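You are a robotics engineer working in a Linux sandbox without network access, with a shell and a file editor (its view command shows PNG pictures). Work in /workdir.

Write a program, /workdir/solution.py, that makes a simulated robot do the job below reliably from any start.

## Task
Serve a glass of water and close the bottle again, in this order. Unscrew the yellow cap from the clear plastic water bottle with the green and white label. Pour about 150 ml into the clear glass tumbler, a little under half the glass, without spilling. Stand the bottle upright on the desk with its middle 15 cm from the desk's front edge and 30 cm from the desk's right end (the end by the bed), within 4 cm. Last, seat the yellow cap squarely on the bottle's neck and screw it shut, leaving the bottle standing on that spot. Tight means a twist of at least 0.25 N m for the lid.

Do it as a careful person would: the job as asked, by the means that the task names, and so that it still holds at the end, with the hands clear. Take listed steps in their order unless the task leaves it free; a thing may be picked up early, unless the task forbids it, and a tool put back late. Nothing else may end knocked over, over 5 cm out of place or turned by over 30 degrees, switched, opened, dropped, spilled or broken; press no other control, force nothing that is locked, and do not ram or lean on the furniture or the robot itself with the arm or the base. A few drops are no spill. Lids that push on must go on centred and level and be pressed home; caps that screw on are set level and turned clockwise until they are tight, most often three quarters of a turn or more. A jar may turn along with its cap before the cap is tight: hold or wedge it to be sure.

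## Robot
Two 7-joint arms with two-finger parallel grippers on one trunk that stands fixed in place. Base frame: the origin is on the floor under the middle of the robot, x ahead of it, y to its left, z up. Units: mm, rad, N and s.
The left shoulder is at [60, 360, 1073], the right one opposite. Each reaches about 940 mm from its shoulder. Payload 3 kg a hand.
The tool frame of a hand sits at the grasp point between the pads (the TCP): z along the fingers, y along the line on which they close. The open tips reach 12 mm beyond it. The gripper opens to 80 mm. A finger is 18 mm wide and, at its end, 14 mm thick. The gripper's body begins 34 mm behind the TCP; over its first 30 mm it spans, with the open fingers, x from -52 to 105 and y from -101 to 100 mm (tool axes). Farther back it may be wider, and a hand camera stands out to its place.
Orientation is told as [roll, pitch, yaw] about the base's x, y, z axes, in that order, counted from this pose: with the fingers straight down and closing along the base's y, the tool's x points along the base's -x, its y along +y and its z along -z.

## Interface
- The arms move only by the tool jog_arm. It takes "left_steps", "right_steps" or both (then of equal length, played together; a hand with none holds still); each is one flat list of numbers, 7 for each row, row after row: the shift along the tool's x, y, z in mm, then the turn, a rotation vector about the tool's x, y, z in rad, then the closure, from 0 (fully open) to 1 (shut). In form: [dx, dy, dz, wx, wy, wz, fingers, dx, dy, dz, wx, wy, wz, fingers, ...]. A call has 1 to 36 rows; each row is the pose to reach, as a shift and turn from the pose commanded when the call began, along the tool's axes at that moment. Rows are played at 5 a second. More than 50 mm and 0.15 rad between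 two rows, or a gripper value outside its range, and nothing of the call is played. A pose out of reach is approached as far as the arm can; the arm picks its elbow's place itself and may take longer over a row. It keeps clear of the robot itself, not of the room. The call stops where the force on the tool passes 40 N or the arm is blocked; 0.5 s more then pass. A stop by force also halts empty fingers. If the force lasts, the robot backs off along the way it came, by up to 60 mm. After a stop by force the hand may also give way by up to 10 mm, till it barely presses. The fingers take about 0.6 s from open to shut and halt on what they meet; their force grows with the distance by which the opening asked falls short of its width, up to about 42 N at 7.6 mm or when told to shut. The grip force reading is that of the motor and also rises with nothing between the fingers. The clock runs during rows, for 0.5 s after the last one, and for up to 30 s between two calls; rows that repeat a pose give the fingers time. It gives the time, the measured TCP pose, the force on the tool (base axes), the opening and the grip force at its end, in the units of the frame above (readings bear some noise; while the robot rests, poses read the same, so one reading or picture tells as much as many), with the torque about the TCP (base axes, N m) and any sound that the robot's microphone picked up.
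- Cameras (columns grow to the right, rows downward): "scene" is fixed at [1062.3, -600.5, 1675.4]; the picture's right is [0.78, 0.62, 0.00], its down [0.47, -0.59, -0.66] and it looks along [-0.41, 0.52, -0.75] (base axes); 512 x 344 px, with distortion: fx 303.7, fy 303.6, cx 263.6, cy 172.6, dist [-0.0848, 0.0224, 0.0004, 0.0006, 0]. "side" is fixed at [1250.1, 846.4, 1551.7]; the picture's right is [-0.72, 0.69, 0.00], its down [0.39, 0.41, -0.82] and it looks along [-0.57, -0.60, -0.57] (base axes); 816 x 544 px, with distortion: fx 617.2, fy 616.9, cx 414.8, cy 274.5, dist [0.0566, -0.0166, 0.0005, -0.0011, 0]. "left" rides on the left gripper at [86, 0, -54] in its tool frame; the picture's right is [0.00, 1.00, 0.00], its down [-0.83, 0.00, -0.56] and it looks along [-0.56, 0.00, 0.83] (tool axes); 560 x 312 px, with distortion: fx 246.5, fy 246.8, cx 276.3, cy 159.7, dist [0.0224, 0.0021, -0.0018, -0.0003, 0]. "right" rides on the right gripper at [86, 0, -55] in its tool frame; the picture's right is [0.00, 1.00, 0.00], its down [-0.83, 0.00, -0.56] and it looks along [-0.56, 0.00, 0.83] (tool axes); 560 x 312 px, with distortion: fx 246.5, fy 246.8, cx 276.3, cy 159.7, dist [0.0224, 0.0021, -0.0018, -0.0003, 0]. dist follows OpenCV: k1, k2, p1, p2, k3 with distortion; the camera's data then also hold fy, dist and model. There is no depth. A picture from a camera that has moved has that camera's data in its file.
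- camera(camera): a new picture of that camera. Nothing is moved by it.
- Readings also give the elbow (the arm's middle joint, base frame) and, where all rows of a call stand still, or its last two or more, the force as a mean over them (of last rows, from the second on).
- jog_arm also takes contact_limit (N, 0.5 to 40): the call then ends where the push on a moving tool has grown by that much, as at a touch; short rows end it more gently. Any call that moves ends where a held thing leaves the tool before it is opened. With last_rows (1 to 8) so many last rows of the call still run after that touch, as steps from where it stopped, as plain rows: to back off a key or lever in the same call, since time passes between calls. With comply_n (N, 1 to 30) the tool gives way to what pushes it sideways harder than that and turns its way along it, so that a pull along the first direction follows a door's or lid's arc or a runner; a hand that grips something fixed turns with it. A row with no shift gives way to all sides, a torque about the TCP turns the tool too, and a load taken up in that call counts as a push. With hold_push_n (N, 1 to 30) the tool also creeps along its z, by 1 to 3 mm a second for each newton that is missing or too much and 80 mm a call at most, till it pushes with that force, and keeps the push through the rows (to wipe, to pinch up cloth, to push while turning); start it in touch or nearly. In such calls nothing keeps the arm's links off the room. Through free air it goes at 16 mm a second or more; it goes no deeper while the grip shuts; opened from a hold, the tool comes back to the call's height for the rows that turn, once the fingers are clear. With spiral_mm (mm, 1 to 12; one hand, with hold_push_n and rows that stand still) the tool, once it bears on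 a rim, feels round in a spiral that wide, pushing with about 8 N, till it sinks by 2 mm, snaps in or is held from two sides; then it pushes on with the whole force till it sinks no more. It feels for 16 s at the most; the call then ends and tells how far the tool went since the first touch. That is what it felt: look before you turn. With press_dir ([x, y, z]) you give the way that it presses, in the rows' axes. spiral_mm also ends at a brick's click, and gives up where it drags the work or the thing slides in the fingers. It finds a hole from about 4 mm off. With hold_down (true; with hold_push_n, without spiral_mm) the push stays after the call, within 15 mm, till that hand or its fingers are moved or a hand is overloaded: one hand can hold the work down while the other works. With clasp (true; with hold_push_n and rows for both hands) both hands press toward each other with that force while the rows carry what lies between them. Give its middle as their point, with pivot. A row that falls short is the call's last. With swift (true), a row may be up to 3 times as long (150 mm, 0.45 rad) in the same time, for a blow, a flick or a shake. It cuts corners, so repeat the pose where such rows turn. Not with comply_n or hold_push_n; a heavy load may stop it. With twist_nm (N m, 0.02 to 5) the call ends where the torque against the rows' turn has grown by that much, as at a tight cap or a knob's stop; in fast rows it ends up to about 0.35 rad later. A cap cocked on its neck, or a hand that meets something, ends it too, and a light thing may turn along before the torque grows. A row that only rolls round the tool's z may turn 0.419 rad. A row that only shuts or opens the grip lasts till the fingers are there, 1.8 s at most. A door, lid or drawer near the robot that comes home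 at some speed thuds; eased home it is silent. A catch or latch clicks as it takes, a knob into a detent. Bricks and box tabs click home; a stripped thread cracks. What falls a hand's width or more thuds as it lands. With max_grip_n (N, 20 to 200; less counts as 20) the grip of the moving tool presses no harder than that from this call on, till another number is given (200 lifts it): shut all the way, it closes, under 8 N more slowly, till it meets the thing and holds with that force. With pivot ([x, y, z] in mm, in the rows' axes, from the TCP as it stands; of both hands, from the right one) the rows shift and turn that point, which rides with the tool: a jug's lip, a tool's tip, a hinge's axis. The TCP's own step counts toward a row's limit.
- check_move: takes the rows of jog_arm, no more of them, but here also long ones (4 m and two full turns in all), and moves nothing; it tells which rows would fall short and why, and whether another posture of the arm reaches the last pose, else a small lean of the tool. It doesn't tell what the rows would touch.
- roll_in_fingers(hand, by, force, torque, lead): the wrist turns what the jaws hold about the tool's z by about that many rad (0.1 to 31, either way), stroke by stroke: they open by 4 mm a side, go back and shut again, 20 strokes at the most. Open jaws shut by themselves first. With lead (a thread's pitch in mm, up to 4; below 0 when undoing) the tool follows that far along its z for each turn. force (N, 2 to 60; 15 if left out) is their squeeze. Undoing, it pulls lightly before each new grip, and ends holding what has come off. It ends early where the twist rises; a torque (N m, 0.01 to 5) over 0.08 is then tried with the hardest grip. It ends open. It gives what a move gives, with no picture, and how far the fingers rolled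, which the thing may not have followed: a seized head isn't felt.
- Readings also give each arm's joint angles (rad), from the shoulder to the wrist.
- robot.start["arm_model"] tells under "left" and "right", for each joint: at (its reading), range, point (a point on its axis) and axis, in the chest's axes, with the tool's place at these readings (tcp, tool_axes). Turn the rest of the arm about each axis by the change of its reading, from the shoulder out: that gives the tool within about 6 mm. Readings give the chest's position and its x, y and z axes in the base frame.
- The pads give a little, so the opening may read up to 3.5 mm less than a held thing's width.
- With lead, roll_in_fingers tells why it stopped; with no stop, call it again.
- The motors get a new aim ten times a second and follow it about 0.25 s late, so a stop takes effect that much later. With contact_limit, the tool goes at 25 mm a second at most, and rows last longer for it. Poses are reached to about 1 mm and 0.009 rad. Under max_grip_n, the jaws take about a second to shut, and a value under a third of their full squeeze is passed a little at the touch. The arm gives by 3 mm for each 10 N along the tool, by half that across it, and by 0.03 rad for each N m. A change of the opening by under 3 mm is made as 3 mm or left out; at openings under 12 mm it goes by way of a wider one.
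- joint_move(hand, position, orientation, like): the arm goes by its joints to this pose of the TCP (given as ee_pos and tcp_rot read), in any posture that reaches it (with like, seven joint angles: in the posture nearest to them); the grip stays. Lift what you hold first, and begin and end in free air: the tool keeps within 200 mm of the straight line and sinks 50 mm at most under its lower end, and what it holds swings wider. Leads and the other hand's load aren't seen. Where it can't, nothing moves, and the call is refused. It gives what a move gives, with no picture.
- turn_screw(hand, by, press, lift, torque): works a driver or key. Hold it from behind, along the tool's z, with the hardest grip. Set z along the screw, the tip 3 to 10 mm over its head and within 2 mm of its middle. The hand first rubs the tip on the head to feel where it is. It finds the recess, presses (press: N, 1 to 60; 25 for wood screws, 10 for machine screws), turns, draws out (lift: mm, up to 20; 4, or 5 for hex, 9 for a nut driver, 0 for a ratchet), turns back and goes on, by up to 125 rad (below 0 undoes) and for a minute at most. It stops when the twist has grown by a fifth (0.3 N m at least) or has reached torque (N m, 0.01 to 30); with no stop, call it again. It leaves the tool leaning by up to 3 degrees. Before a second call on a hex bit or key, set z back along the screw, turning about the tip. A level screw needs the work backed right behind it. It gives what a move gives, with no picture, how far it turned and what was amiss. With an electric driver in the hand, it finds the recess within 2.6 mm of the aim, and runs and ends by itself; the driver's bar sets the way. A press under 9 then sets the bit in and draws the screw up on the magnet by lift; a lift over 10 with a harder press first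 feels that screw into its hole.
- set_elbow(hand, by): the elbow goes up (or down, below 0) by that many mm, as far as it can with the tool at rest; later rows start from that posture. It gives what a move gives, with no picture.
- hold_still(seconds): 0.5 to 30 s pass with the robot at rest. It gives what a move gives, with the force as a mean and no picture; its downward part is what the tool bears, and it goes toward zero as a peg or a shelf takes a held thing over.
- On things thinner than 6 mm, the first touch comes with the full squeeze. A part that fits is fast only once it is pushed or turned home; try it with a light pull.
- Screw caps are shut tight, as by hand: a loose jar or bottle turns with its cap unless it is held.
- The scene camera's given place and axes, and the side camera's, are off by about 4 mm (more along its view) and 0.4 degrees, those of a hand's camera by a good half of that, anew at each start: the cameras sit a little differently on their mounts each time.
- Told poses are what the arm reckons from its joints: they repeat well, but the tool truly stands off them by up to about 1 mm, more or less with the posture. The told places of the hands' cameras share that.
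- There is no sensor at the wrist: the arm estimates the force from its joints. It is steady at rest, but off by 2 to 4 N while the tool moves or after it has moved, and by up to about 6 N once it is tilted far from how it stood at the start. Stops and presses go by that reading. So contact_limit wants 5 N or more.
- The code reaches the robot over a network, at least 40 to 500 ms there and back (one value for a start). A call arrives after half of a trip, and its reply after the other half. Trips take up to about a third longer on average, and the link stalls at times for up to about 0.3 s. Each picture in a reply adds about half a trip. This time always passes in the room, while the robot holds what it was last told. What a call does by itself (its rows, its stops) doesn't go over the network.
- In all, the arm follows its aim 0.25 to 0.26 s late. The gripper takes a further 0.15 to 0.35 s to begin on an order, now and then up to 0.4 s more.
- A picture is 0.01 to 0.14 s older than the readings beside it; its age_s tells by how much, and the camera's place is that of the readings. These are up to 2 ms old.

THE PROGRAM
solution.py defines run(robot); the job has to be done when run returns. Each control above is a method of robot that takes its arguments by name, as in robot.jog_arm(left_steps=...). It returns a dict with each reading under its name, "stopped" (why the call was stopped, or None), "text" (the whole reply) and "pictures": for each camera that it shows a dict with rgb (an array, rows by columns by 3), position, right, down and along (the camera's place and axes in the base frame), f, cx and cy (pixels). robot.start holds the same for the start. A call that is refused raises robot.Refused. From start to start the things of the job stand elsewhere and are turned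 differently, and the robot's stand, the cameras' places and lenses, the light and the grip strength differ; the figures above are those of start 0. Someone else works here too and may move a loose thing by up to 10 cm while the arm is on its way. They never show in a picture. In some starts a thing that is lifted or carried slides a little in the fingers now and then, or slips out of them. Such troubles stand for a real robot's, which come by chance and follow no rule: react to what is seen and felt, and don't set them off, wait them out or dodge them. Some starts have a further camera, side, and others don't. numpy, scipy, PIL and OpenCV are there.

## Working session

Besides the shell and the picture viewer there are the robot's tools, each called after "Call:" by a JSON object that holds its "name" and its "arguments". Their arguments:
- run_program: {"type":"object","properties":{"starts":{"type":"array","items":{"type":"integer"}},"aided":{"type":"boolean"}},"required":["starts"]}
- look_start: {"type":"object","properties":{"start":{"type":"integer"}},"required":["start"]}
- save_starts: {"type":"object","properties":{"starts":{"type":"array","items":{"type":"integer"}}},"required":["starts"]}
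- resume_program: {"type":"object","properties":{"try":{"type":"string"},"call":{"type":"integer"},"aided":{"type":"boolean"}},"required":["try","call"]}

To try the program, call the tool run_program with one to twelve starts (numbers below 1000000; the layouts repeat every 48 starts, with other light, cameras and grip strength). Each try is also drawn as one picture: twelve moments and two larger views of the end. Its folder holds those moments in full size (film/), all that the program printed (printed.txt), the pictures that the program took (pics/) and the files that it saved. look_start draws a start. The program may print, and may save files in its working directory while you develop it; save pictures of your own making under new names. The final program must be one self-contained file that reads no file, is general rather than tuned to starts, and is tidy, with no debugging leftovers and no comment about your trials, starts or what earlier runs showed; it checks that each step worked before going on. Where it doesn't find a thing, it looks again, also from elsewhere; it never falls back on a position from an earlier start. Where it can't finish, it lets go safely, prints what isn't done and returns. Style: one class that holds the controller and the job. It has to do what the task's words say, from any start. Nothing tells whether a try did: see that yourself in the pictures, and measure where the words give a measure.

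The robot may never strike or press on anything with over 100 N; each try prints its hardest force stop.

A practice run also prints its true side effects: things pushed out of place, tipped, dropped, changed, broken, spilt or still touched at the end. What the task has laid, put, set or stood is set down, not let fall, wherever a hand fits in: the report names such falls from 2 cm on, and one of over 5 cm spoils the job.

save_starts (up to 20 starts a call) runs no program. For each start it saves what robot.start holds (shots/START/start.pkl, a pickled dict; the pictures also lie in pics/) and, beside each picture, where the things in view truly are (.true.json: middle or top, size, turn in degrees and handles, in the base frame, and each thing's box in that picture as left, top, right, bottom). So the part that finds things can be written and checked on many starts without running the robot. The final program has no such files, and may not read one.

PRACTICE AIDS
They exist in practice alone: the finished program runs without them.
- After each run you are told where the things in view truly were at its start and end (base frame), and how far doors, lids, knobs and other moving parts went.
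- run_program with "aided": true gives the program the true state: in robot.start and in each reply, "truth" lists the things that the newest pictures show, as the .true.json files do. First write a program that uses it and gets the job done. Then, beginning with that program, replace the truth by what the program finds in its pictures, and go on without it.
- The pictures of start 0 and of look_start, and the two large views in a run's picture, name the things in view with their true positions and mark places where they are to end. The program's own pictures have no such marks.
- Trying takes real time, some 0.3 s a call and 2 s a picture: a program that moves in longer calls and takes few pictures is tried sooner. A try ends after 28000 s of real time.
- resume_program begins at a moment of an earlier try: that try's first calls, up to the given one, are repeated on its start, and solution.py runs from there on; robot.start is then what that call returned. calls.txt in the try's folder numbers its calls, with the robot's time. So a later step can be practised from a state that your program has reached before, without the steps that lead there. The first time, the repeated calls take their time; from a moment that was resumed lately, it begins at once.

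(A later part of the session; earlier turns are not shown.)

```bash
cd /workdir && cat src/d_plan.py; awk 'length>120' solution.py
```

```text
    # ---------------------------------------------------------------- planning the left arm

    def heading_at(self, place, skew):
        """The heading that lies so far to the left of the line from the left shoulder to this place."""
        return self.bearing(place - self.shoulder[LEFT][:2]) + skew

    def posture_on_arrival(self, joints, places, headings, lift=LOW_LIFT):
        """The left arm's postures after it has carried the bottle to each of these places and headings."""
        frames, _, _, tool = self.links(LEFT, joints)
        start, axes = self.held_bottle(tool, frames[6])
        skew = self.wrap(self.bearing(axes[:, 0]) - self.heading_at(start[:2], 0))
        share = np.linspace(0, 1, 9)[1:]
        route = start[:2] + share[:, None] * (places[:, None] - start[:2])
        skews = skew + share * (self.wrap(headings - self.heading_at(places, 0))[:, None] - skew)
        return self.follow(LEFT, joints, *self.upright_pose(route, self.heading_at(route, skews), lift))[0][:, -1]

    def approach_poses(self, place, heading):
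        """The way to the standing bottle: high up behind it, down to its height, and at it."""
        at_bottle, axes = self.upright_pose(place, heading)
        behind = at_bottle - np.append(115 * self.way(heading), -10)
        return [(behind - np.append(90 * self.way(heading), -225), axes), (behind, axes), (at_bottle, axes)]

    def plan_grasp(self, side):
        """The best heading for taking the bottle: (room, heading, first posture, last posture)."""
        skews = np.radians(np.arange(14, 76, 6))
        headings = self.heading_at(self.bottle, -side * skews)
        ways = [self.approach_poses(self.bottle, heading) for heading in headings]
        postures = np.array([self.side_posture(side, *way[1]) for way in ways])
        rises = [self.line(way[1], way[0], 5) for way in ways]
        postures = self.follow(LEFT, postures, *map(np.array, zip(*rises)))[0][:, -1]
        room, along = self.rate(LEFT, postures, *map(np.array, zip(*[self.chain(way, 6) for way in ways])))
        best = np.argmax(np.minimum(room, 22) - 8 * np.abs(skews - 0.6))
        return room[best], headings[best], postures[best], along[best, -1]

    def plan_stand(self, joints, places, costs):
        """The best of these places, and a heading, for standing the bottle: (room, place, heading, posture)."""
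        skews = -np.sign(joints[4]) * np.radians(np.arange(12, 60, 5))
        index = np.repeat(np.arange(len(places)), len(skews))
        skews, places, costs = np.tile(skews, len(places)), places[index], costs[index]
        headings = self.heading_at(places, skews)
        postures = self.posture_on_arrival(joints, places, headings)
        lifts = np.array([LOW_LIFT, LOW_LIFT / 2, 0.0, 0.0])
        poses = self.upright_pose(places[:, None], np.repeat(headings[:, None], len(lifts), 1), lifts)
        room, along = self.rate(LEFT, postures, *poses, loaded=True)
        costs = costs + 4 * np.abs(np.abs(skews) - 0.5)
        best = np.argmax(3 * np.minimum(room, 10) + 0.5 * np.minimum(room, 22) - costs)
        return room[best], places[best], headings[best], along[best, -1]

    def cap_in_reach(self, places, spare=0.0):
        return np.linalg.norm(places - self.shoulder[RIGHT][:2], axis=-1) < 776 - spare

    def plan_free_spot(self, suits):
        """A free place near the bottle's own that suits, and a heading: (room, place, heading, posture)."""
        grid = np.array(list(itertools.product(np.arange(55, FREE_DEPTH - 40, 25), np.arange(165, 1000, 25))))
        places = np.vstack([self.bottle, self.corner + self.reflect(grid)])
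        places = places[suits(places) & (np.linalg.norm(places - self.glass, axis=1) > 115)]
        if not len(places):
            raise RuntimeError("there is no free place for the bottle")
        return self.plan_stand(self.joints(LEFT), places, np.linalg.norm(places - self.bottle, axis=1) / 40)

    def plan_final_spot(self, joints):
        """The place nearest to the one asked for where both hands reach the bottle, clear of the glass."""
        rings = [radius * self.way(np.arange(count) * 2 * np.pi / count)
                 for radius, count in ((0, 1), (9, 8), (17, 12), (25, 16), (28, 20), (31, 20), (34, 20), (37, 20))]
        offsets = np.concatenate(rings)
        offsets = offsets[self.cap_in_reach(self.corner + SPOT_FROM_CORNER + offsets)]
        if not len(offsets):
            raise RuntimeError("the right hand cannot reach the bottle's spot")
        radii = np.linalg.norm(offsets, axis=1)
        costs = radii ** 2 / 90 + 3 * np.maximum(radii - SPOT_LEEWAY, 0)
        return self.plan_stand(joints, self.corner + SPOT_FROM_CORNER + offsets, costs)

    def pour_poses(self, plan, tilts):
        """The left tool's poses, and the lip's heights, as the bottle tips to its left towards the glass.

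        The plan holds the hand's heading, the way of the tip from that heading, and how far the lip keeps
        to the hand's side of the glass's middle.
        """
        heading, veer, aside = plan
        grid = np.radians(np.arange(0, 101, 2))
        tips = self.turn(2, heading + veer) @ self.turn(1, grid) @ self.turn(2, -veer)
        lip = np.append(MOUTH_RADIUS * self.way(veer), BOTTLE_HEIGHT)
        back = np.interp(np.degrees(grid), [0, 24, 52], [102, 72, 12])
        over_desk = np.arccos(np.clip((self.glass[0] - self.corner[0] - 52 - aside) / back[0], -1, 1))
        first = heading + veer if abs(heading + veer) > over_desk else over_desk
        towards = np.interp(np.degrees(grid), [0, 44], [first, heading + veer])
        lips = self.glass - back[:, None] * self.way(towards) + aside * self.way(towards + np.pi / 2)
        feet = self.at_height(lips, 0) - tips @ lip
        balls = np.concatenate([self.placed(BOTTLE_BALLS, feet, tips),
                                self.placed(HAND_BALLS, *self.hold_pose(feet, tips))], 1)
        beside = np.maximum(np.linalg.norm(balls[..., :2] - self.glass, axis=-1) - GLASS_RIM - 1, 0)
        reach = (balls[..., 3] + 11) ** 2 - beside ** 2
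        over_glass = np.where(reach > 0, DESK_Z + GLASS_HEIGHT + np.sqrt(np.abs(reach)), 0)
        heights = (np.maximum(over_glass, self.floor_under(balls) + balls[..., 3] + 16) - balls[..., 2]).max(1)
        heights = np.maximum(heights, GLASS_HEIGHT + 20)
        heights[0] = max(heights[0], BOTTLE_HEIGHT + LOW_LIFT)
        heights = (heights[None] - 110 * np.abs(grid[:, None] - grid[None])).max(1)
        feet[:, 2] += heights
        feet = np.stack([np.interp(tilts, grid, column) for column in feet.T], -1)
        tips = self.turn(2, heading + veer) @ self.turn(1, tilts) @ self.turn(2, -veer)
        return (*self.hold_pose(feet, tips), np.interp(tilts, grid, heights))

    def plan_pour(self, joints):
        """The best way to tip the bottle over the glass: (room, plan, postures)."""
        skews = -np.sign(joints[4]) * np.radians(np.arange(5, 80, 7))
        plans = np.array([(self.heading_at(self.glass, skew), veer, aside) for skew in skews
                          for veer in np.radians([70, 80, 90]) for aside in (0, 7, 14)])
        tilts = np.radians(np.arange(0, 97, 6))
        positions, axes, heights = map(np.array, zip(*[self.pour_poses(plan, tilts) for plan in plans]))
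        feet = self.held_bottle(positions[:, 0], axes[:, 0])[0]
        postures = self.posture_on_arrival(joints, feet[:, :2], plans[:, 0])
        room, along = self.rate(LEFT, postures, positions, axes, loaded=True)
        if self.cap is not None:
            room = np.minimum(room, np.linalg.norm(feet[:, :2] - self.cap, axis=1) - 80)
        fall = heights[:, tilts > 1.25].mean(1) - GLASS_HEIGHT
        costs = fall / 8 + plans[:, 2] / 4 + 10 * np.abs(plans[:, 1] - np.radians(80)) + heights[:, 0] / 3
        best = np.argmax(3 * np.minimum(room, 10) - costs)
        return room[best], plans[best], along[best]

    def plan_route(self, place, heading):
        """The held bottle's way to a place, low and round the glass if it can: (positions, axes, postures)."""
        start = self.held_bottle(*self.pose(LEFT))[0]
        skew = self.wrap(self.heading - self.heading_at(start[:2], 0))
        end_skew = self.wrap(heading - self.heading_at(place, 0))
        ring = np.concatenate([self.glass + radius * self.way(np.arange(12) * np.pi / 6) for radius in (108, 150)])
        ring = ring[ring[:, 0] < self.corner[0] + FREE_DEPTH - 25]
        detours = [[]] + [[a] for a in ring] + [[a, b] for a in ring for b in ring if 40 < np.linalg.norm(a - b) < 160]
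        routes, lengths = map(np.array, zip(*[self.polyline([start[:2], *detour, place], 25)
                                              for detour in detours + [[]]]))
        lifts = np.append(np.full(len(detours), LOW_LIFT), HIGH_LIFT)
        headings = self.heading_at(routes, np.linspace(skew, end_skew, 25))
        positions, axes = self.upright_pose(routes, headings, lifts[:, None])
        room, postures = self.rate(LEFT, self.joints(LEFT), positions, axes, loaded=True)
        off_desk = np.maximum(self.corner[0] + 35 - routes[..., 0], 0).max(1)
        costs = lengths / 60 + lifts / 3 + off_desk / 2
        best = np.argmax(3 * np.minimum(room, 10) + 0.5 * np.minimum(room, 22) - costs)
        if room[best] < 0:
            raise RuntimeError("there is no way to carry the bottle past the glass")
        return positions[best], axes[best], postures[best]

    def plan_retreat(self):
        """The open left hand's way back and up, away from the standing bottle."""
        position, axes = self.pose(LEFT)
        back = np.append(-self.way(self.bearing(axes[:, 2])), 0)
        ways = [[(position + first * back + rise * UP, axes), (position + second * back + 130 * UP, axes),
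                 (position + last * back + 230 * UP, axes)]
                for first, rise in ((15, 0), (30, 10), (60, 10)) for second in (60, 100) for last in (110, 180)]
        paths = [self.chain([(position, axes), *way], 5) for way in ways]
        room = self.rate(LEFT, self.joints(LEFT), *map(np.array, zip(*paths)),
                         avoid=self.arm_balls(RIGHT, self.joints(RIGHT)))[0]
        return ways[np.argmax(np.minimum(room, 14) + 0.05 * np.arange(len(ways)))]

    def choose_side(self):
        """The side to which the left wrist is best bent for what this hand still has to do."""
        scores = {}
        for side in (1, -1):
            room, _, _, posture = self.plan_grasp(side)
            scores[side] = 100 * min(room, 4) + min(room, 10) + side
            if self.needs_water():
                scores[side] += np.clip(self.plan_pour(posture)[0], -10, 10)
            if not self.mirrored:
                scores[side] += np.clip(self.plan_final_spot(posture)[0], -30, 10)
        return max(scores, key=scores.get)

    # ---------------------------------------------------------------- planning the right arm

    def left_side_balls(self, postures=None):
        """What the right arm keeps clear of: the left arm in these postures, and the bottle."""
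        postures = np.atleast_2d(self.joints(LEFT) if postures is None else postures)
        balls = [self.arm_balls(LEFT, postures).reshape(-1, 4)]
        if self.holding:
            frames, _, _, tool = self.links(LEFT, postures)
            balls.append(self.placed(BOTTLE_BALLS, *self.held_bottle(tool, frames[6])).reshape(-1, 4))
        elif self.bottle is not None:
            balls.append(self.placed(BOTTLE_BALLS, self.at_height(self.bottle, 0), np.eye(3)))
        return np.concatenate(balls)

    def right_attitude(self):
        """The right tool's yaw, counted as its wrist is wound, and its lean."""
        position, axes = self.pose(RIGHT)
        wound = self.bearing(position - self.shoulder[RIGHT]) - self.joints(RIGHT)[6]
        yaw = wound + self.wrap(self.bearing(axes[:, 1]) - np.pi / 2 - wound)
        return yaw, np.arctan2(axes[:2, 2] @ self.way(yaw), -axes[2, 2])

    def cap_yaws(self):
        """Yaws at which the right camera sees the neck past the left hand and the wrist can turn both ways."""
        middle = self.bearing(self.bottle - self.shoulder[RIGHT][:2]) + 0.4
        yaws = middle + self.wrap(self.heading + np.radians([90, -90, 120, -120, 60, -60]) - middle)
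        return yaws[np.argsort(np.abs(yaws - middle) + [0, 0, 0.8, 0.8, 1.0, 1.0])]

    @staticmethod
    def pinch_height(lean):
        """The tool's height at which its finger tips just clear the desk."""
        return 12 * np.cos(lean) + 9 * abs(np.sin(lean)) + 1.5

    def right_turns(self, yaw, lean, shares):
        """The right tool's axes at these shares of its way to a yaw and a lean."""
        own_yaw, own_lean = self.right_attitude()
        return self.from_above(own_yaw + shares * (yaw - own_yaw), own_lean + shares * (lean - own_lean))

    def right_ways(self, goals):
        """For each goal (position, yaw, lean) the right hand's best way there: (room, ways, last postures)."""
        position = self.pose(RIGHT)[0]
        home = self.shoulder[RIGHT] + [470, 60, 90]
        shares = np.array([0.1, 0.5, 0.9, 1.0])
        ways = []
        for goal, yaw, lean in goals:
            level = max(position[2], goal[2], DESK_Z + 290)
            rise, drop = np.append(position[:2], level), np.append(goal[:2], level)
            for corners in (position + shares[:, None] * (goal - position), (rise, (rise + drop) / 2, drop, goal),
                            (rise, home, drop, goal)):
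                ways.append(list(zip(corners, self.right_turns(yaw, lean, shares))))
        paths = [self.chain([self.pose(RIGHT), *way], 6) for way in ways]
        room, postures = self.rate(RIGHT, self.joints(RIGHT), *map(np.array, zip(*paths)), avoid=self.left_side_balls())
        best = 3 * np.arange(len(goals)) + np.argmax(np.minimum(room.reshape(-1, 3), 20) - [0, 1, 2], 1)
        return room[best], [ways[i] for i in best], postures[best, -1]

    def plan_cap_route(self, goal, yaws, lean=0.0):
        """The held cap's way to a point: over the desk, beside the glass, and low but for near the bottle."""
        start = self.pose(RIGHT)[0]
        shares = np.linspace(0, 1, 25)
        vias = [(start[:2] + goal[:2]) / 2] + [np.array([self.corner[0] + depth, y]) for depth in (55, 110, 170, 230)
                                               for y in ((start[1] + goal[1]) / 2, self.glass[1])]
        paths, costs = [], []
        for via, low, (rank, yaw) in itertools.product(vias, (40, 85, 150), enumerate(yaws)):
            route, length = self.polyline([start[:2], via, goal[:2]], len(shares))
            heights = DESK_Z + low + 1.1 * np.maximum(290 - np.linalg.norm(route - self.bottle, axis=1), 0)
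            heights = np.minimum(heights, max(start[2], goal[2], DESK_Z + low))
            positions = np.vstack([start, np.column_stack([route, heights]), goal])
            paths.append((positions, self.right_turns(yaw, lean, np.concatenate([[0], shares, [1]]))))
            from_edge = (route - self.corner).min(1)
            from_glass = np.linalg.norm(route - self.glass, axis=1)
            costs.append(length / 40 + low / 15 + rank + np.maximum(80 - from_edge, 0).mean() / 2
                         + np.maximum(110 - from_glass, 0).mean())
        room = self.rate(RIGHT, self.joints(RIGHT), *map(np.array, zip(*paths)), avoid=self.left_side_balls())[0]
        best = np.argmax(6 * np.minimum(room, 6) + np.minimum(room, 16) - np.array(costs))
        if room[best] < -4:
            raise RuntimeError("there is no way to carry the cap")
        return paths[best]

    def plan_pick(self, leans):
        """The right hand's way to over the cap on the desk, with one of these leans: (way, yaw, lean), or None."""
        yaws = self.cap_yaws()[0] + np.radians([0, 30, -30, 60, -60, 90, -90, 120, -120, 150, -150, 180, -180])
        for lean in leans:
            axes = self.from_above(yaws, lean)
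            backs = np.array([LOOK_HEIGHT - CAP_HEIGHT / 2, 18, 3])
            positions = self.at_height(self.cap, self.pinch_height(lean) + 3) - backs[:, None] * axes[:, None, :, 2]
            room, ways, postures = self.right_ways([(above, yaw, lean) for above, yaw in zip(positions[:, 0], yaws)])
            room = np.minimum(room, self.rate(RIGHT, postures, positions, np.repeat(axes[:, None], len(backs), 1),
                                              avoid=self.left_side_balls())[0])
            best = np.argmax(np.minimum(room, 4) - 0.05 * np.arange(len(yaws)))
            if room[best] > 1:
                return ways[best], yaws[best], lean
        return None

    def plan_flip(self):
        """The right hand's way to over the cap, and the yaw at which it has most room to swing there."""
        yaws = np.radians(np.arange(-135, 226, 15))
        room, ways, postures = self.right_ways([(self.at_height(self.cap, 54), yaw, FLIP_LEANS[0]) for yaw in yaws])
        swing = np.linspace(*FLIP_LEANS, 10)
        axes = self.from_above(yaws[:, None], np.tile(np.append(swing, swing[::-1]), 2))
        positions = np.broadcast_to(self.at_height(self.cap, 30), axes.shape[:-1])
        room = np.minimum(room, self.rate(RIGHT, postures, positions, axes, avoid=self.left_side_balls())[0])
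        best = np.argmax(np.minimum(room, 13) - np.abs(yaws - self.right_attitude()[0]) / 2)
        if room[best] < 0:
            raise RuntimeError("there is no room to turn the cap over")
        return ways[best], yaws[best]

    def plan_cap_rest(self):
        """A place for the cap that is well on the desk, and away from the glass, the bottle and its spot."""
        places = self.corner + np.array(list(itertools.product(np.arange(70, 170, 15), np.arange(90, 600, 15))))
        costs = (np.maximum(190 - np.linalg.norm(places - self.glass, axis=1), 0)
                 + np.maximum(230 - np.linalg.norm(places - self.bottle, axis=1), 0)
                 + np.maximum(places[:, 1] - self.corner[1] - SPOT_FROM_CORNER[1] + 170, 0)
                 + np.maximum(130 - (places - self.corner), 0).sum(1) / 3 + 200 * ~self.cap_in_reach(places, 60))
        return places[np.argmin(costs)]

    def plan_view(self, target, elevation, distance, left_postures=None, unlike=()):
        """A way to a pose from which the right camera sees a point well while the left arm takes these postures."""
        yaws, elevations, distances = np.array(list(itertools.product(
            np.radians(np.arange(-90, 181, 22.5)), elevation + np.array([-0.12, 0, 0.2]),
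            distance * np.array([1, 1.3, 1.7, 2.2])))).T
        leans = np.radians(60) - elevations  # keeps the point clear of the fingers in the picture
        axes = self.from_above(yaws, leans)
        cameras = target + distances[:, None] * np.column_stack([-np.cos(elevations)[:, None] * self.way(yaws),
                                                                 np.sin(elevations)])
        positions = cameras - axes @ CAMERA_PLACE
        obstacles = self.left_side_balls(left_postures)
        sight = self.gap_to_rays(target, cameras, obstacles)
        costs = (12 * distances / distance + 20 * np.abs(elevations - elevation) + np.maximum(42 - sight, 0)
                 + 3 * np.maximum(15 - sight, 0) + np.linalg.norm(positions - self.pose(RIGHT)[0], axis=1) / 150)
        for camera in unlike:
            costs += np.maximum(200 - np.linalg.norm(cameras - camera, axis=1), 0) / 5
        wrists = positions - 207 * axes[..., 2]
        hands = self.placed(HAND_BALLS, positions, axes)
        possible = ((np.linalg.norm(wrists - self.shoulder[RIGHT], axis=1) < 790) & (self.gap_to_desk(hands) > 15)
                    & (self.gap_between(hands, obstacles) > 25))
        chosen = np.flatnonzero(possible)[np.argsort(costs[possible])[:40]]
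        if len(chosen):
            room, ways, postures = self.right_ways([(positions[i], yaws[i], leans[i]) for i in chosen])
            room = np.minimum(room, self.gap_to_arm(self.arm_balls(RIGHT, postures), obstacles) - 8)
            best = np.argmax(np.where(room > 4, np.minimum(room, 12) - costs[chosen], -np.inf))
            if room[best] > 4:
                return ways[best]
        return None
        near, far = (self.see_label(picture, self.grid(self.at_height(self.bottle, 0), [span, span, 6], step), step, True)
```

```bash
cd /workdir && cat src/e_see.py
```

```text
    # ---------------------------------------------------------------- seeing

    @staticmethod
    def project(picture, points):
        """The pixels (column, row) at which these points appear."""
        offsets = points - picture["position"]
        depth = np.maximum(offsets @ picture["along"], 1.0)
        x, y = np.clip(offsets @ picture["right"] / depth, -3, 3), np.clip(offsets @ picture["down"] / depth, -3, 3)
        k1, k2, p1, p2, k3 = picture.get("dist", np.zeros(5))
        r2 = x * x + y * y
        gain = 1 + r2 * (k1 + r2 * (k2 + r2 * k3))
        x, y = x * gain + 2 * p1 * x * y + p2 * (r2 + 2 * x * x), y * gain + p1 * (r2 + 2 * y * y) + 2 * p2 * x * y
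        return np.stack([picture["cx"] + picture["f"] * x, picture["cy"] + picture.get("fy", picture["f"]) * y], -1)

    @staticmethod
    def sample(image, pixels):
        """An image's values at these pixels; 0 outside of it."""
        flat = pixels.reshape(-1, 2).astype(np.float32)
        grid = np.concatenate([flat, np.zeros((-len(flat) % 1024, 2), np.float32)]).reshape(-1, 1024, 2)
        values = cv2.remap(image, grid, None, cv2.INTER_LINEAR, borderMode=cv2.BORDER_CONSTANT)
        return values.reshape((-1,) + image.shape[2:])[:len(flat)].reshape(pixels.shape[:-1] + image.shape[2:])

    @staticmethod
    def log_colours(picture, blur=0.7, dark=25):
        return np.log(cv2.GaussianBlur(picture["rgb"].astype(np.float32), (0, 0), blur) + dark)

    @staticmethod
    def grid(centre, reach, step):
        spans = [np.arange(-int(r / s), int(r / s) + 1) * s for r, s in np.broadcast(reach, step + 0 * centre)]
        return centre + np.stack(np.meshgrid(*spans, indexing="ij"), -1).reshape(-1, len(centre))

    def search(self, score, candidates, step, peaks=1):
        """Refines the best few of these candidates, which lie a step apart. Returns the winner and its score."""
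        values = np.concatenate([score(part) for part in np.array_split(candidates, 1 + len(candidates) // 4000)])
        found = []
        for _ in range(peaks):
            best = candidates[np.argmax(values)]
            values = np.where((np.abs(candidates - best) < 3.5 * step).all(1), -np.inf, values)
            for fine in (step / 2, step / 5, step / 15):
                near = self.grid(best, 2.1 * fine, fine)
                scores = score(near)
                best = near[np.argmax(scores)]
            found.append((best, scores.max()))
        return max(found, key=lambda result: result[1])

    def across(self, image, curves, offsets):
        """An image's values on curves (pixels), and so many pixels to their outer side. Outside of it: nan."""
        normals = np.gradient(curves, axis=1)[..., ::-1] * [-1, 1]
        normals /= np.maximum(np.linalg.norm(normals, axis=-1, keepdims=True), 1e-6)
        inside = ((curves > 2) & (curves < np.array(image.shape[1::-1]) - 3)).all(-1)
        return [np.where(inside, self.sample(image, curves + np.reshape(offset, (-1, 1, 1)) * normals), np.nan)
                for offset in offsets]

    def arcs(self, picture, places, radius, heights, degrees):
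        """Level arcs round these places, as pixels. Their angles count from the side that faces the camera."""
        facing = self.bearing(picture["position"][:2] - places)[:, None]
        return self.project(picture, self.at_height(places[:, None] + radius * self.way(facing + np.radians(degrees)),
                                                    heights))

    def pixels_per_mm(self, picture, places, height):
        return picture["f"] / np.maximum((self.at_height(places, height) - picture["position"]) @ picture["along"], 40)

    def see_corner(self, picture):
        """The desk's front right corner, where its warm and light colours end, and how clear it is (0 to 1)."""
        red, _, blue = np.moveaxis(self.log_colours(picture, dark=10), -1, 0)
        warm = np.clip((red - blue - np.percentile(red - blue, 15) - 0.12) / 0.15, 0, 1)
        desk = warm * np.clip((red - np.percentile(red[warm > 0.9], 75) + 1.15) / 0.3, 0, 1)
        along = np.arange(15, 200, 8.0)
        edges = np.concatenate([along[:, None] * [1, 0], along[:, None] * [0, 1]])
        inward = np.repeat([[0, 1], [1, 0]], len(along), 0)

        def score(corners):
            return sum(np.sign(depth) * self.sample(desk, self.project(
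                picture, self.at_height(corners[:, None] + edges + depth * inward, 0))).mean(1)
                for depth in (-16, -4, 4, 16)) / 2

        return self.search(score, self.grid(np.array([650.0, -480.0]), 220, 6.0), 6.0)

    def see_glass(self, pictures, places):
        """The one of these places (2 mm apart) at which the glass's dark lines show best, and how well (0 to 1)."""
        lines = ((GLASS_RIM, GLASS_HEIGHT, np.linspace(0, 360, 49), 2.4, 0.74),
                 (GLASS_FOOT, 0, np.linspace(-50, 50, 11), 3.4, 0.19),
                 (WELL_RADII[0] + 1.5, WELL_FLOOR - 1.5, np.linspace(135, 225, 9), 2.4, 0.07))
        results = []
        for picture in pictures:
            red = self.log_colours(picture, 0.3, 15)[..., 0]

            def score(places):
                total = 0
                for radius, height, degrees, width, weight in lines:
                    width = np.hypot(1.5, width * self.pixels_per_mm(picture, places, height))
                    inner, on, outer = self.across(red, self.arcs(picture, places, radius, height, degrees),
                                                   (-width, 0, width))
                    dip = (np.clip(inner - on, -0.15, 0.15) + np.clip(outer - on, -0.15, 0.15)) / 0.3
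                    total = total + weight * np.nan_to_num(np.maximum(dip, -0.5)).mean(1)
                return total

            results.append(self.search(score, places, 2.0, peaks=6))
        return max(results, key=lambda result: result[1])

    def yellowness(self, picture, low, high):
        """From 0 to 1 as a pixel's colour goes from low to high on a scale where cloth is 0.1 and the cap 1.2."""
        red, green, blue = np.moveaxis(self.log_colours(picture, dark=6), -1, 0)
        share = np.minimum((green - blue - 1.5 * (red - green) - low) / (high - low), (red - green - 0.02) / 0.1)
        return cv2.GaussianBlur(np.clip(share, 0, 1), (0, 0), 0.7)

    def fit_round(self, picture, place, radius, heights, degrees, score):
        """Shifts and scales a curve round a place till it scores best. Returns the new place and the score."""
        def scaled(fits):
            curves = self.arcs(picture, fits[:, :2], radius, heights, degrees)
            middles = self.project(picture, self.at_height(fits[:, None, :2], np.mean(heights)))
            return score(middles + (curves - middles) * (1 + fits[:, 2, None, None] / radius))

        step = np.array([0.6, 0.6, 0.3])
        fit, value = self.search(scaled, self.grid(np.append(place, 0), [5, 5, 1.3], step), step)
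        return fit[:2], value

    def see_cap(self, picture, places, bottom, top):
        """The one of these places (3 mm apart) where a level cap between these heights shows best, and how well."""
        yellow, colours = self.yellowness(picture, 0.3, 1.0), self.log_colours(picture)
        degrees = np.linspace(-180, 180, 49)
        heights = np.interp(np.abs(degrees), [65, 95], [bottom + 0.3, top - 0.3])

        def contrast(curves, width):
            inner, outer = self.across(yellow, curves, (-width, width))
            return np.nan_to_num(inner - outer).mean(1)

        def rough(places):
            return contrast(self.arcs(picture, places, CAP_RADIUS, heights, degrees),
                            np.maximum(2.6, 2.2 * self.pixels_per_mm(picture, places, top)))

        def fine(curves):
            sides = [self.across(channel, curves, (-1, 1)) for channel in cv2.split(colours)]
            edges = np.linalg.norm([inner - outer for inner, outer in sides], axis=0)
            return 0.5 * contrast(curves, 1.5) + np.nan_to_num(np.tanh(edges / 0.4)).mean(1)

        place, clearness = self.search(rough, places, 3.0, peaks=4)
        return self.fit_round(picture, place, CAP_RADIUS, heights, degrees, fine)[0], clearness

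    def see_hollow(self, picture, place):
        """Whether the cap on the desk lies open side up: then its rim is lighter than what lies just inside it."""
        red = self.log_colours(picture, 0.5, 10)[..., 0]
        rings = np.array([self.sample(red, self.arcs(picture, place[None], CAP_RADIUS - inset, CAP_HEIGHT,
                                                     np.arange(0, 360, 10))) for inset in np.linspace(1.2, 8, 9)])
        return np.median(rings[:3].max(0) - rings[2:].min(0)) > 0.17

    def see_ring(self, picture, guess):
        """The place of the open bottle's neck, by the near half of its yellow ring, and how well it shows."""
        yellow = self.yellowness(picture, 0.05, 0.8)
        shape = CAP_RADIUS - 0.8, (RING_BOTTOM + RING_TOP) / 2, np.linspace(-100, 100, 41)
        width = 2.6 * self.pixels_per_mm(picture, guess, RING_TOP)

        def ridge(curves):
            inner, on, outer = self.across(yellow, curves, (-width, 0, width))
            return np.nan_to_num(on - np.maximum(inner, outer)).mean(1)

        place = self.search(lambda places: ridge(self.arcs(picture, places, *shape)), self.grid(guess, 16, 1.0), 1.0)[0]
        return self.fit_round(picture, place, *shape, ridge)

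    def see_gap(self, picture, place):
        """How much of the bare neck shows above its yellow ring, up to the cap."""
        heights = np.arange(RING_BOTTOM - 9, RING_BOTTOM + 25, 0.25)
        curves = self.arcs(picture, np.tile(place, (len(heights), 1)), CAP_RADIUS - 0.5, heights[:, None],
                           np.linspace(-35, 35, 15))
        yellow = np.median(self.sample(self.yellowness(picture, 0.25, 0.7), curves), 1)
        ring = np.argmax(yellow[:72] > 0.6)
        return 0.25 * (1 - yellow[ring + 4:ring + 60]).sum() if yellow[ring] > 0.6 else np.inf

    def on_label(self, picture, image, feet, shares, inset, heights):
        """An image's values on the labels of bottles with these feet, at these shares of the way to their outlines."""
        towards = picture["position"][:2] - feet[:, :2]
        visible = np.arccos(BOTTLE_RADIUS / np.maximum(np.linalg.norm(towards, axis=1), 1.2 * BOTTLE_RADIUS))
        around = self.way(self.bearing(towards)[:, None] + visible[:, None] * shares)
        points = self.at_height(feet[:, None, :2] + (BOTTLE_RADIUS - inset) * around, feet[:, 2:] - DESK_Z + heights)
        return self.sample(image, self.project(picture, points))

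    def see_label(self, picture, feet, step, whole):
        """The one of these points at which the bottle's foot is, and how well its label shows there (0 to 1).

        It goes by the label's green lower edge and, where the whole label is in view, by its top line and its sides.
        """
        colours = self.log_colours(picture, dark=10)
        greenness = colours[..., 1] - np.maximum(colours[..., 0], colours[..., 2])
        band, line = np.clip((greenness - 0.06) / 0.35, 0, 1), np.clip(greenness / 0.15, 0, 1)
        front, ends = np.linspace(-0.9, 0.9, 21), np.array([-1, 1])

        def score(feet, margin):
            shown = functools.partial(self.on_label, picture, feet=feet, shares=front, inset=0)
            lower = (shown(band, heights=LABEL_BOTTOM + margin) - shown(band, heights=LABEL_BOTTOM - margin)).mean(1)
            heights = LABEL_BOTTOM + np.array([2, 11, 20, 28, 36, 45] if whole else [2, 10, 14])[:, None, None]
            inner, outer = (shown(colours if whole else band, shares=ends, inset=inset, heights=heights)
                            for inset in (margin, -margin))
            if not whole:
                return (lower + (inner.max(0) - outer.max(0)).mean(1)) / 2
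            under, on, over = (shown(line, heights=LABEL_TOP + offset) for offset in (-3, 0, 3))
            sides = np.tanh(np.linalg.norm(inner - outer, axis=-1) / 0.5).mean((0, 2))
            return 0.35 * lower + 0.3 * (on - np.maximum(under, over)).mean(1) + 0.35 * sides

        foot, clearness = self.search(lambda feet: score(feet, 1.6), feet, step, peaks=3)
        return self.search(lambda feet: score(feet, 0.7), self.grid(foot, 2.1 * step, step / 4), step / 4)[0], clearness

    def far_wall(self, picture, first):
        """The glass's far wall, unrolled: a row for each of LEVELS, as bright as it would be in the first picture."""
        around = self.way(self.bearing(self.glass - picture["position"][:2]) + np.radians(np.linspace(-50, 50, 41)))
        radii = np.interp(LEVELS, [WELL_FLOOR, GLASS_HEIGHT], WELL_RADII)
        points = self.at_height(self.glass + radii[:, None, None] * around, LEVELS[:, None])
        colours = self.log_colours(picture)
        gain = np.median((colours - self.log_colours(first))[::4, ::4], axis=(0, 1))
        return self.sample(colours, self.project(picture, points)) - gain

    @staticmethod
    def water_level(walls, last_level):
        """How high the water stands: up to there the far wall has changed over these pictures, and above it not."""
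        changed = np.clip((np.linalg.norm(walls[-1] - np.array(walls[:-1]), axis=-1) - 0.04) / 0.08, 0, 1).mean(-1)
        levels = LEVELS[(LEVELS > WELL_FLOOR) & (LEVELS < 70)]
        over, rise = LEVELS[:, None] - levels - 1, levels - max(last_level, WELL_FLOOR)
        wet, dry = (over <= 0) & (over > -4), (over > 0) * np.exp(-over / 8)
        edges = (changed @ (wet / wet.sum(0) - dry / dry.sum(0))).max(0) + 0.14 * (np.abs(rise - 4) < 6)
        return min(levels[np.argmax(edges)], max(last_level, WELL_FLOOR) + 16) if edges.max() > 0.4 else last_level

    @staticmethod
    def volume(level):
        """The millilitres in the glass at this level."""
        low, high = WELL_RADII[0], np.interp(level, [WELL_FLOOR, GLASS_HEIGHT], WELL_RADII)
        return np.pi * max(level - WELL_FLOOR, 0) * (low * low + low * high + high * high) / 3000
```

```bash
cd /workdir && sed -n 1,330p src/f_job.py
```

```text
    # ---------------------------------------------------------------- finding things

    def go_right(self, position, yaws, lean=0.0):
        """Brings the right hand to a place, with the first of these yaws that leaves it room. Tells if it could."""
        room, ways, _ = self.right_ways([(position, yaw, lean) for yaw in yaws])
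        best = np.argmax(np.minimum(room, 10) - 0.1 * np.arange(len(yaws)))
        if room[best] > 0:
            self.travel(RIGHT, *ways[best], speed=240, turn_speed=0.7)
        return room[best] > 0

    def park_right(self):
        if not self.go_right(self.shoulder[RIGHT] + RIGHT_REST, [0.9, 0.0, 1.8], 0.25):
            raise RuntimeError("the right hand finds no free way")

    def raise_left(self):
        self.swing(LEFT, (self.shoulder[LEFT] + LEFT_REST, self.from_above(0)), self.start_joints)

    def go_to_view(self, place, height, elevation, distance, **wishes):
        """Brings the right camera to where it sees a point. Tells if it could."""
        way = self.plan_view(self.at_height(place, height), elevation, distance, **wishes)
        if way is not None:
            self.travel(RIGHT, *way, speed=240, turn_speed=0.7)
        return way is not None

    def look_down(self, hand, view):
        self.travel(hand, (np.array(view[:3], float), self.from_above(view[3])), speed=240, turn_speed=0.7)
        return self.picture(hand)

    def desk_places(self, step):
        return self.grid(self.corner + self.reflect([155, 620]), [145, 610], step)

    def find_corner(self):
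        for view in CORNER_VIEWS:
            corner, clearness = self.see_corner(self.look_down(RIGHT, view))
            if clearness > 0.7:
                self.corner = corner - EDGE_SHADE
                return
        raise RuntimeError("the desk's corner is not to be seen")

    def find_bottle(self, pictures):
        """Adds pictures from the left hand to these till one of them shows the bottle's cap."""
        for view in DESK_VIEWS[LEFT]:
            pictures.append(self.look_down(LEFT, view))
            place, clearness = max((self.see_cap(picture, self.desk_places(3.0), RING_BOTTOM, CAP_TOP)
                                    for picture in pictures), key=lambda result: result[1])
            if clearness > 0.55:
                self.bottle = place
                self.travel(LEFT, (self.shoulder[LEFT] + LEFT_REST, self.from_above(0)), speed=240)
                return
        raise RuntimeError("the bottle is not to be seen")

    def find_glass(self, pictures=()):
        """Looks at the glass's likeliest place from several sides, till two looks agree. Tells if they did."""
        places = self.desk_places(2.0)
        places = places[np.linalg.norm(places - self.bottle, axis=1) > 60]
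        if pictures:
            self.glass = self.see_glass(pictures, places)[0]
        finds, cameras = [], []
        for elevation, distance in ((0.95, 290), (0.95, 290), (1.1, 290), (0.85, 260), (1.1, 360), (0.95, 290)):
            if not any(self.go_to_view(self.glass, 50, elevation, distance, unlike=seen) for seen in (cameras, [])):
                continue
            picture = self.picture(RIGHT)
            cameras.append(picture["position"])
            place, clearness = self.see_glass([picture], self.grid(self.glass, 10, 2.0))
            rival, rival_clearness = self.see_glass([picture], places)
            if rival_clearness > max(clearness + 0.15, 0.55):
                finds, place, clearness = [], rival, rival_clearness
            if clearness > 0.42:
                finds.append((place, clearness))
                self.glass = np.average([find[0] for find in finds], 0, [find[1] ** 2 for find in finds])
            if len(finds) > 1 and sum(find[1] for find in finds) > 1.15:
                return True
        return False

    def survey(self):
        """Finds the desk's corner and the bottle while that is shut, and the glass while that is empty."""
        pictures, further_views = [], list(DESK_VIEWS[RIGHT][1:])
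        if self.heading is not None:
            self.raise_left()
        if self.cap is None:
            pictures.append(self.look_down(RIGHT, DESK_VIEWS[RIGHT][0]))
            self.find_corner()
            self.find_bottle(pictures)
        while not (self.poured or self.find_glass(pictures)):
            if not further_views:
                raise RuntimeError("the glass is not to be seen")
            *position, yaw = further_views.pop(0)
            self.go_right(np.array(position, float), [yaw])
            pictures = [self.picture(RIGHT)]

    def stand_by(self, postures):
        """Takes the right hand out of the way of the left arm in these postures, to where it sees the glass."""
        if not self.go_to_view(self.glass, 50, 0.95, 290, left_postures=postures):
            self.park_right()

    def watch_water(self, postures):
        """Takes the right hand to where it sees the glass from the side while the left arm takes these postures."""
        for elevation in (0.45, 0.65):
            if self.go_to_view(self.glass, 50, elevation, 240, left_postures=postures):
                return
        raise RuntimeError("there is no place from which to watch the water")

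    def glass_stays(self, take_view, postures):
        """Takes a view of the empty glass and tells if it stands where it stood. If not, it is sought anew."""
        known = self.glass
        take_view(postures)
        if self.poured:
            return True
        picture = self.picture(RIGHT)
        rim = self.at_height(known + GLASS_RIM * self.way(np.arange(12) * np.pi / 6), GLASS_HEIGHT)
        in_sight = np.mean(self.gap_to_rays(rim, picture["position"], self.left_side_balls()) > 3)
        here, nearby = (self.see_glass([picture], self.grid(known, reach, 2.0))[1] for reach in (6, 110))
        if nearby > max(here + 0.15, 0.55) or (in_sight > 0.55 and here < 0.27 * in_sight):
            if not self.find_glass():
                raise RuntimeError("the glass is no longer to be seen")
            take_view(postures)
        return np.linalg.norm(self.glass - known) < 9

    def sight_bottle(self, reach):
        """Sees from the open left hand where the bottle stands. Tells if it did."""
        picture, step = self.picture(LEFT), np.array([2.0, 2.0, 1.5])
        near, far = (self.see_label(picture, self.grid(self.at_height(self.bottle, 0), [span, span, 6], step), step, True)
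                     for span in (4, reach))
        foot, clearness = far if far[1] > near[1] + 0.08 else near
        if clearness > 0.45:
            self.bottle = foot[:2]
        return clearness > 0.45

    def sight_held_bottle(self, guess, reach, step):
        """Where the label shows the foot (ahead, left, up) from where the left hand should hold it, and how well."""
        picture = self.picture(LEFT)
        foot, axes = self.held_bottle(*self.pose(LEFT))
        picture.update({name: picture[name] @ axes for name in ("right", "down", "along")},
                       position=(picture["position"] - foot) @ axes + (DESK_Z - self.slide) * UP)
        foot, clearness = self.see_label(picture, self.grid(guess + DESK_Z * UP, reach, step), step, False)
        return foot - DESK_Z * UP, clearness

    def sight_cap(self, reach):
        """Looks for the cap on the desk round its last place. Returns the picture if it shows there, else None."""
        picture = self.picture(RIGHT)
        places = self.desk_places(3.0)
        places = np.vstack([self.cap, places[np.linalg.norm(places - self.cap, axis=1) < reach]])
        place, clearness = self.see_cap(picture, places, 0, CAP_HEIGHT)
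        if clearness < (0.32 if reach < 50 else 0.45):
            return None
        self.cap = place
        return picture

    def find_cap(self, offsets):
        """Seeks the cap so far to the left of its last place. Returns which side of it is up, or None."""
        last, cameras = self.cap, []
        for offset in offsets:
            target = np.clip(last + [0, offset], self.corner + 60, self.corner + [FREE_DEPTH - 60, 900])
            if self.go_to_view(target, 0, 1.1, 330, unlike=cameras):
                cameras.append(self.pose(RIGHT)[0] + self.pose(RIGHT)[1] @ CAMERA_PLACE)
                picture = self.sight_cap(600) and self.go_to_view(self.cap, 0, 1.0, 200) and self.sight_cap(20)
                if picture:
                    return "open" if self.see_hollow(picture, self.cap) else "top"
        self.cap = last
        return None

    def sight_shut_cap(self):
        """The place of the cap on the bottle, how well it shows, and its gap to the ring."""
        picture = self.picture(RIGHT)
        place, clearness = self.see_cap(picture, self.grid(self.bottle, 15, 3.0), RING_BOTTOM, CAP_TOP)
        return place, clearness, self.see_gap(picture, place if clearness > 0.3 else self.bottle)

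    def centre_over_cap(self):
        """Looks at the cap on the bottle with the hand turned several ways, which tells how its camera is off."""
        position = self.at_height(self.bottle, (RING_BOTTOM + CAP_TOP) / 2 + LOOK_HEIGHT)
        main_yaw = self.cap_yaws()[0]
        side = 1 if self.right_attitude()[0] > main_yaw else -1
        rows, places = [], []
        for turn in (1.5, 0, -1.5, -0.8, 0.8):
            if self.go_right(position, [main_yaw + side * turn]):
                place, clearness, _ = self.sight_shut_cap()
                if clearness > 0.38:
                    rows.append(np.hstack([np.eye(2), self.pose(RIGHT)[1][:2, :2]]))
                    places.append(place)
            if len(rows) > 1 and np.linalg.cond(np.vstack(rows)) < 3.5:
                fit = np.linalg.lstsq(np.vstack(rows), np.concatenate(places), rcond=None)[0]
                self.mount_error[RIGHT, self.mirrored][:2] += fit[2:]
                return fit[:2]
        raise RuntimeError("the cap on the bottle is not to be seen")

    # ---------------------------------------------------------------- handling the bottle

    def take_bottle(self):
        for _ in range(4):
            room, self.heading, first, last = self.plan_grasp(self.choose_side())
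            if room < -4:
                raise RuntimeError("the left hand has no room to take the bottle")
            high, behind, _ = self.approach_poses(self.bottle, self.heading)
            postures = np.array([(self.joints(LEFT) + first) / 2, first, (first + last) / 2, last])
            if not self.glass_stays(self.stand_by, postures):
                continue
            self.swing(LEFT, high, first)
            self.travel(LEFT, behind)
            expected = self.bottle
            seen = self.sight_bottle(120)
            if seen and np.linalg.norm(self.bottle - expected) < 16:
                self.close_in(55)
                return
            self.travel(LEFT, high)
            if not seen:
                self.park_right()
                self.raise_left()
                self.find_bottle([])
        raise RuntimeError("the bottle is not where it was seen")

    def close_in(self, distance):
        """Brings the open left hand round the standing bottle from so far behind it, looking as it nears, and grips."""
        for short, reach in ((distance, 50), (min(distance, 14), 14), (0, 0)):
            position, axes = self.upright_pose(self.bottle, self.heading)
            self.travel(LEFT, (position - np.append(short * self.way(self.heading), 0), axes), speed=60)
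            if reach and not (self.sight_bottle(reach) or self.sight_bottle(2 * reach)):
                raise RuntimeError("the bottle does not stand before the left hand")
        self.grip(LEFT, 1.0, BOTTLE_GRIP_N)
        self.holding = self.holds_bottle()
        if not self.holding:
            raise RuntimeError("the left hand missed the bottle")
        self.first_hold = self.sight_held_bottle(np.array([6.0, 0, 0]), [8, 6, 6], np.full(3, 1.5))[0]

    def check_hold(self):
        """Sees how far the bottle has sunk in the fingers. Tells if it is still held well."""
        foot, clearness = self.sight_held_bottle(self.first_hold, [0, 3, 13], np.array([0.01, 1.5, 1.0]))
        if clearness < 0.4 or not self.holds_bottle():
            return False
        self.slide = max(self.first_hold[2] - foot[2], 0.0)
        if not self.tilt:  # the hanging bottle is in the middle of the fingers, whatever the camera says
            self.mount_error[LEFT, self.mirrored][1] += 0.7 * foot[1]
            self.first_hold[1] = 0.3 * foot[1]
        return self.slide < (9 if self.tilt else 4.5)

    def set_down(self):
        """Lowers the upright bottle till it stands."""
        foot, axes = self.held_bottle(*self.pose(LEFT))
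        self.bottle, self.heading = foot[:2], self.bearing(axes[:, 0])
        if foot[2] > DESK_Z + LOW_LIFT + 5:
            self.move(LEFT, self.upright_pose(self.bottle, self.heading, LOW_LIFT), speed=45)
        for _ in range(2):
            self.move(LEFT, self.upright_pose(self.bottle, self.heading, -6), speed=15, contact_limit=5)
            if self.held_bottle(*self.pose(LEFT))[0][2] < DESK_Z + 3:
                break

    def release_bottle(self):
        self.grip(LEFT, 0.0)
        self.holding, self.slide = False, 0.0

    def regrip(self):
        """Stands the bottle where it is, lets it settle by itself, and takes it afresh."""
        self.set_down()
        self.release_bottle()
        position, axes = self.upright_pose(self.bottle, self.heading)
        distances = np.array([55.0, 40, 25, 10, 0])
        backs = np.append(self.way(self.heading), 0) * distances[:, None]
        room = self.rate(LEFT, self.joints(LEFT), np.repeat((position - backs)[:, None], 2, 1),
                         np.broadcast_to(axes, (len(distances), 2, 3, 3)),
                         avoid=self.arm_balls(RIGHT, self.joints(RIGHT)))[0]
        best = np.argmax(np.minimum(room, 6) + distances / 100)
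        self.shift(LEFT, -backs[best], speed=45)
        self.close_in(distances[best])

    def walk(self, positions, axes):
        """Takes the bottle along a path in short steps, feeling after each if the fingers still have it."""
        run = np.append(0, np.cumsum(np.linalg.norm(np.diff(positions, axis=0), axis=1) + 1e-3))
        stops = np.linspace(0, run[-1], 1 + int(np.ceil(run[-1] / CARRY_STEP)))
        poses = zip(np.stack([np.interp(stops, run, column) for column in positions.T], -1),
                    Slerp(run, Rotation.from_matrix(axes))(stops).as_matrix())
        slipped = False
        for pose in poses:
            opening = self.opening(LEFT)
            slipped |= bool(self.move(LEFT, pose, speed=52, turn_speed=0.3)) or self.opening(LEFT) < opening - 3.2
            foot = self.held_bottle(*pose)[0][:2]
            if slipped and foot[0] > self.corner[0] + 25 and np.linalg.norm(foot - self.glass) > 78:
                break
        return not slipped

    def carry(self, place, heading):
        """Carries the bottle to over a place. If it slips on the way, it is stood and taken afresh."""
        for _ in range(6):
            positions, axes, postures = self.plan_route(place, heading)
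            if not self.glass_stays(self.stand_by, postures[::3]):
                return False
            if self.walk(positions, axes) and self.check_hold():
                self.bottle, self.heading = place, heading
                return True
            self.regrip()
        raise RuntimeError("the bottle keeps slipping")

    def bring_to(self, planner):
        """Carries the bottle to the place that a planner picks, and picks anew if the glass was moved meanwhile."""
        for _ in range(3):
            room, place, heading, _ = planner()
            if room < -2:
                raise RuntimeError("there is no room to stand the bottle")
            if self.carry(place, heading):
                return
        raise RuntimeError("the glass keeps being moved")

    def change_hands(self):
        """Stands the bottle, and has the other hand take it and the arms swap their parts."""
        self.set_down()
        self.park_right()
        self.clear_left()
        self.raise_left()
        self.mirrored = not self.mirrored
        self.corner, self.glass, self.bottle, self.cap = (
            place * [1, -1] for place in (self.corner, self.glass, self.bottle, self.cap))
        self.closure = {LEFT: 0.0, RIGHT: 0.0}
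        self.raise_left()
        self.take_bottle()

    def tip(self, tilt, speed, turn_speed):
        """Tips the bottle towards the glass, or back. Returns why it was stopped, or None."""
        positions, axes, _ = self.pour_poses(self.pour_plan, np.linspace(self.tilt, tilt, 40))
        stopped = self.glide(LEFT, positions, axes, speed, turn_speed)
        self.tilt = np.arccos(min(self.held_bottle(*self.pose(LEFT))[1][2, 2], 1)) if stopped else tilt
        return stopped

    def tip_back(self):
        if self.tilt and all(self.tip(0.0, 120, 0.5) for _ in range(3)):
            raise RuntimeError("the bottle cannot be tipped back")

    # ---------------------------------------------------------------- handling the cap

    def unscrew(self, place):
        """Turns the cap off the neck, which is at this place, and lifts it."""
        self.closure[RIGHT] = 0.35
```

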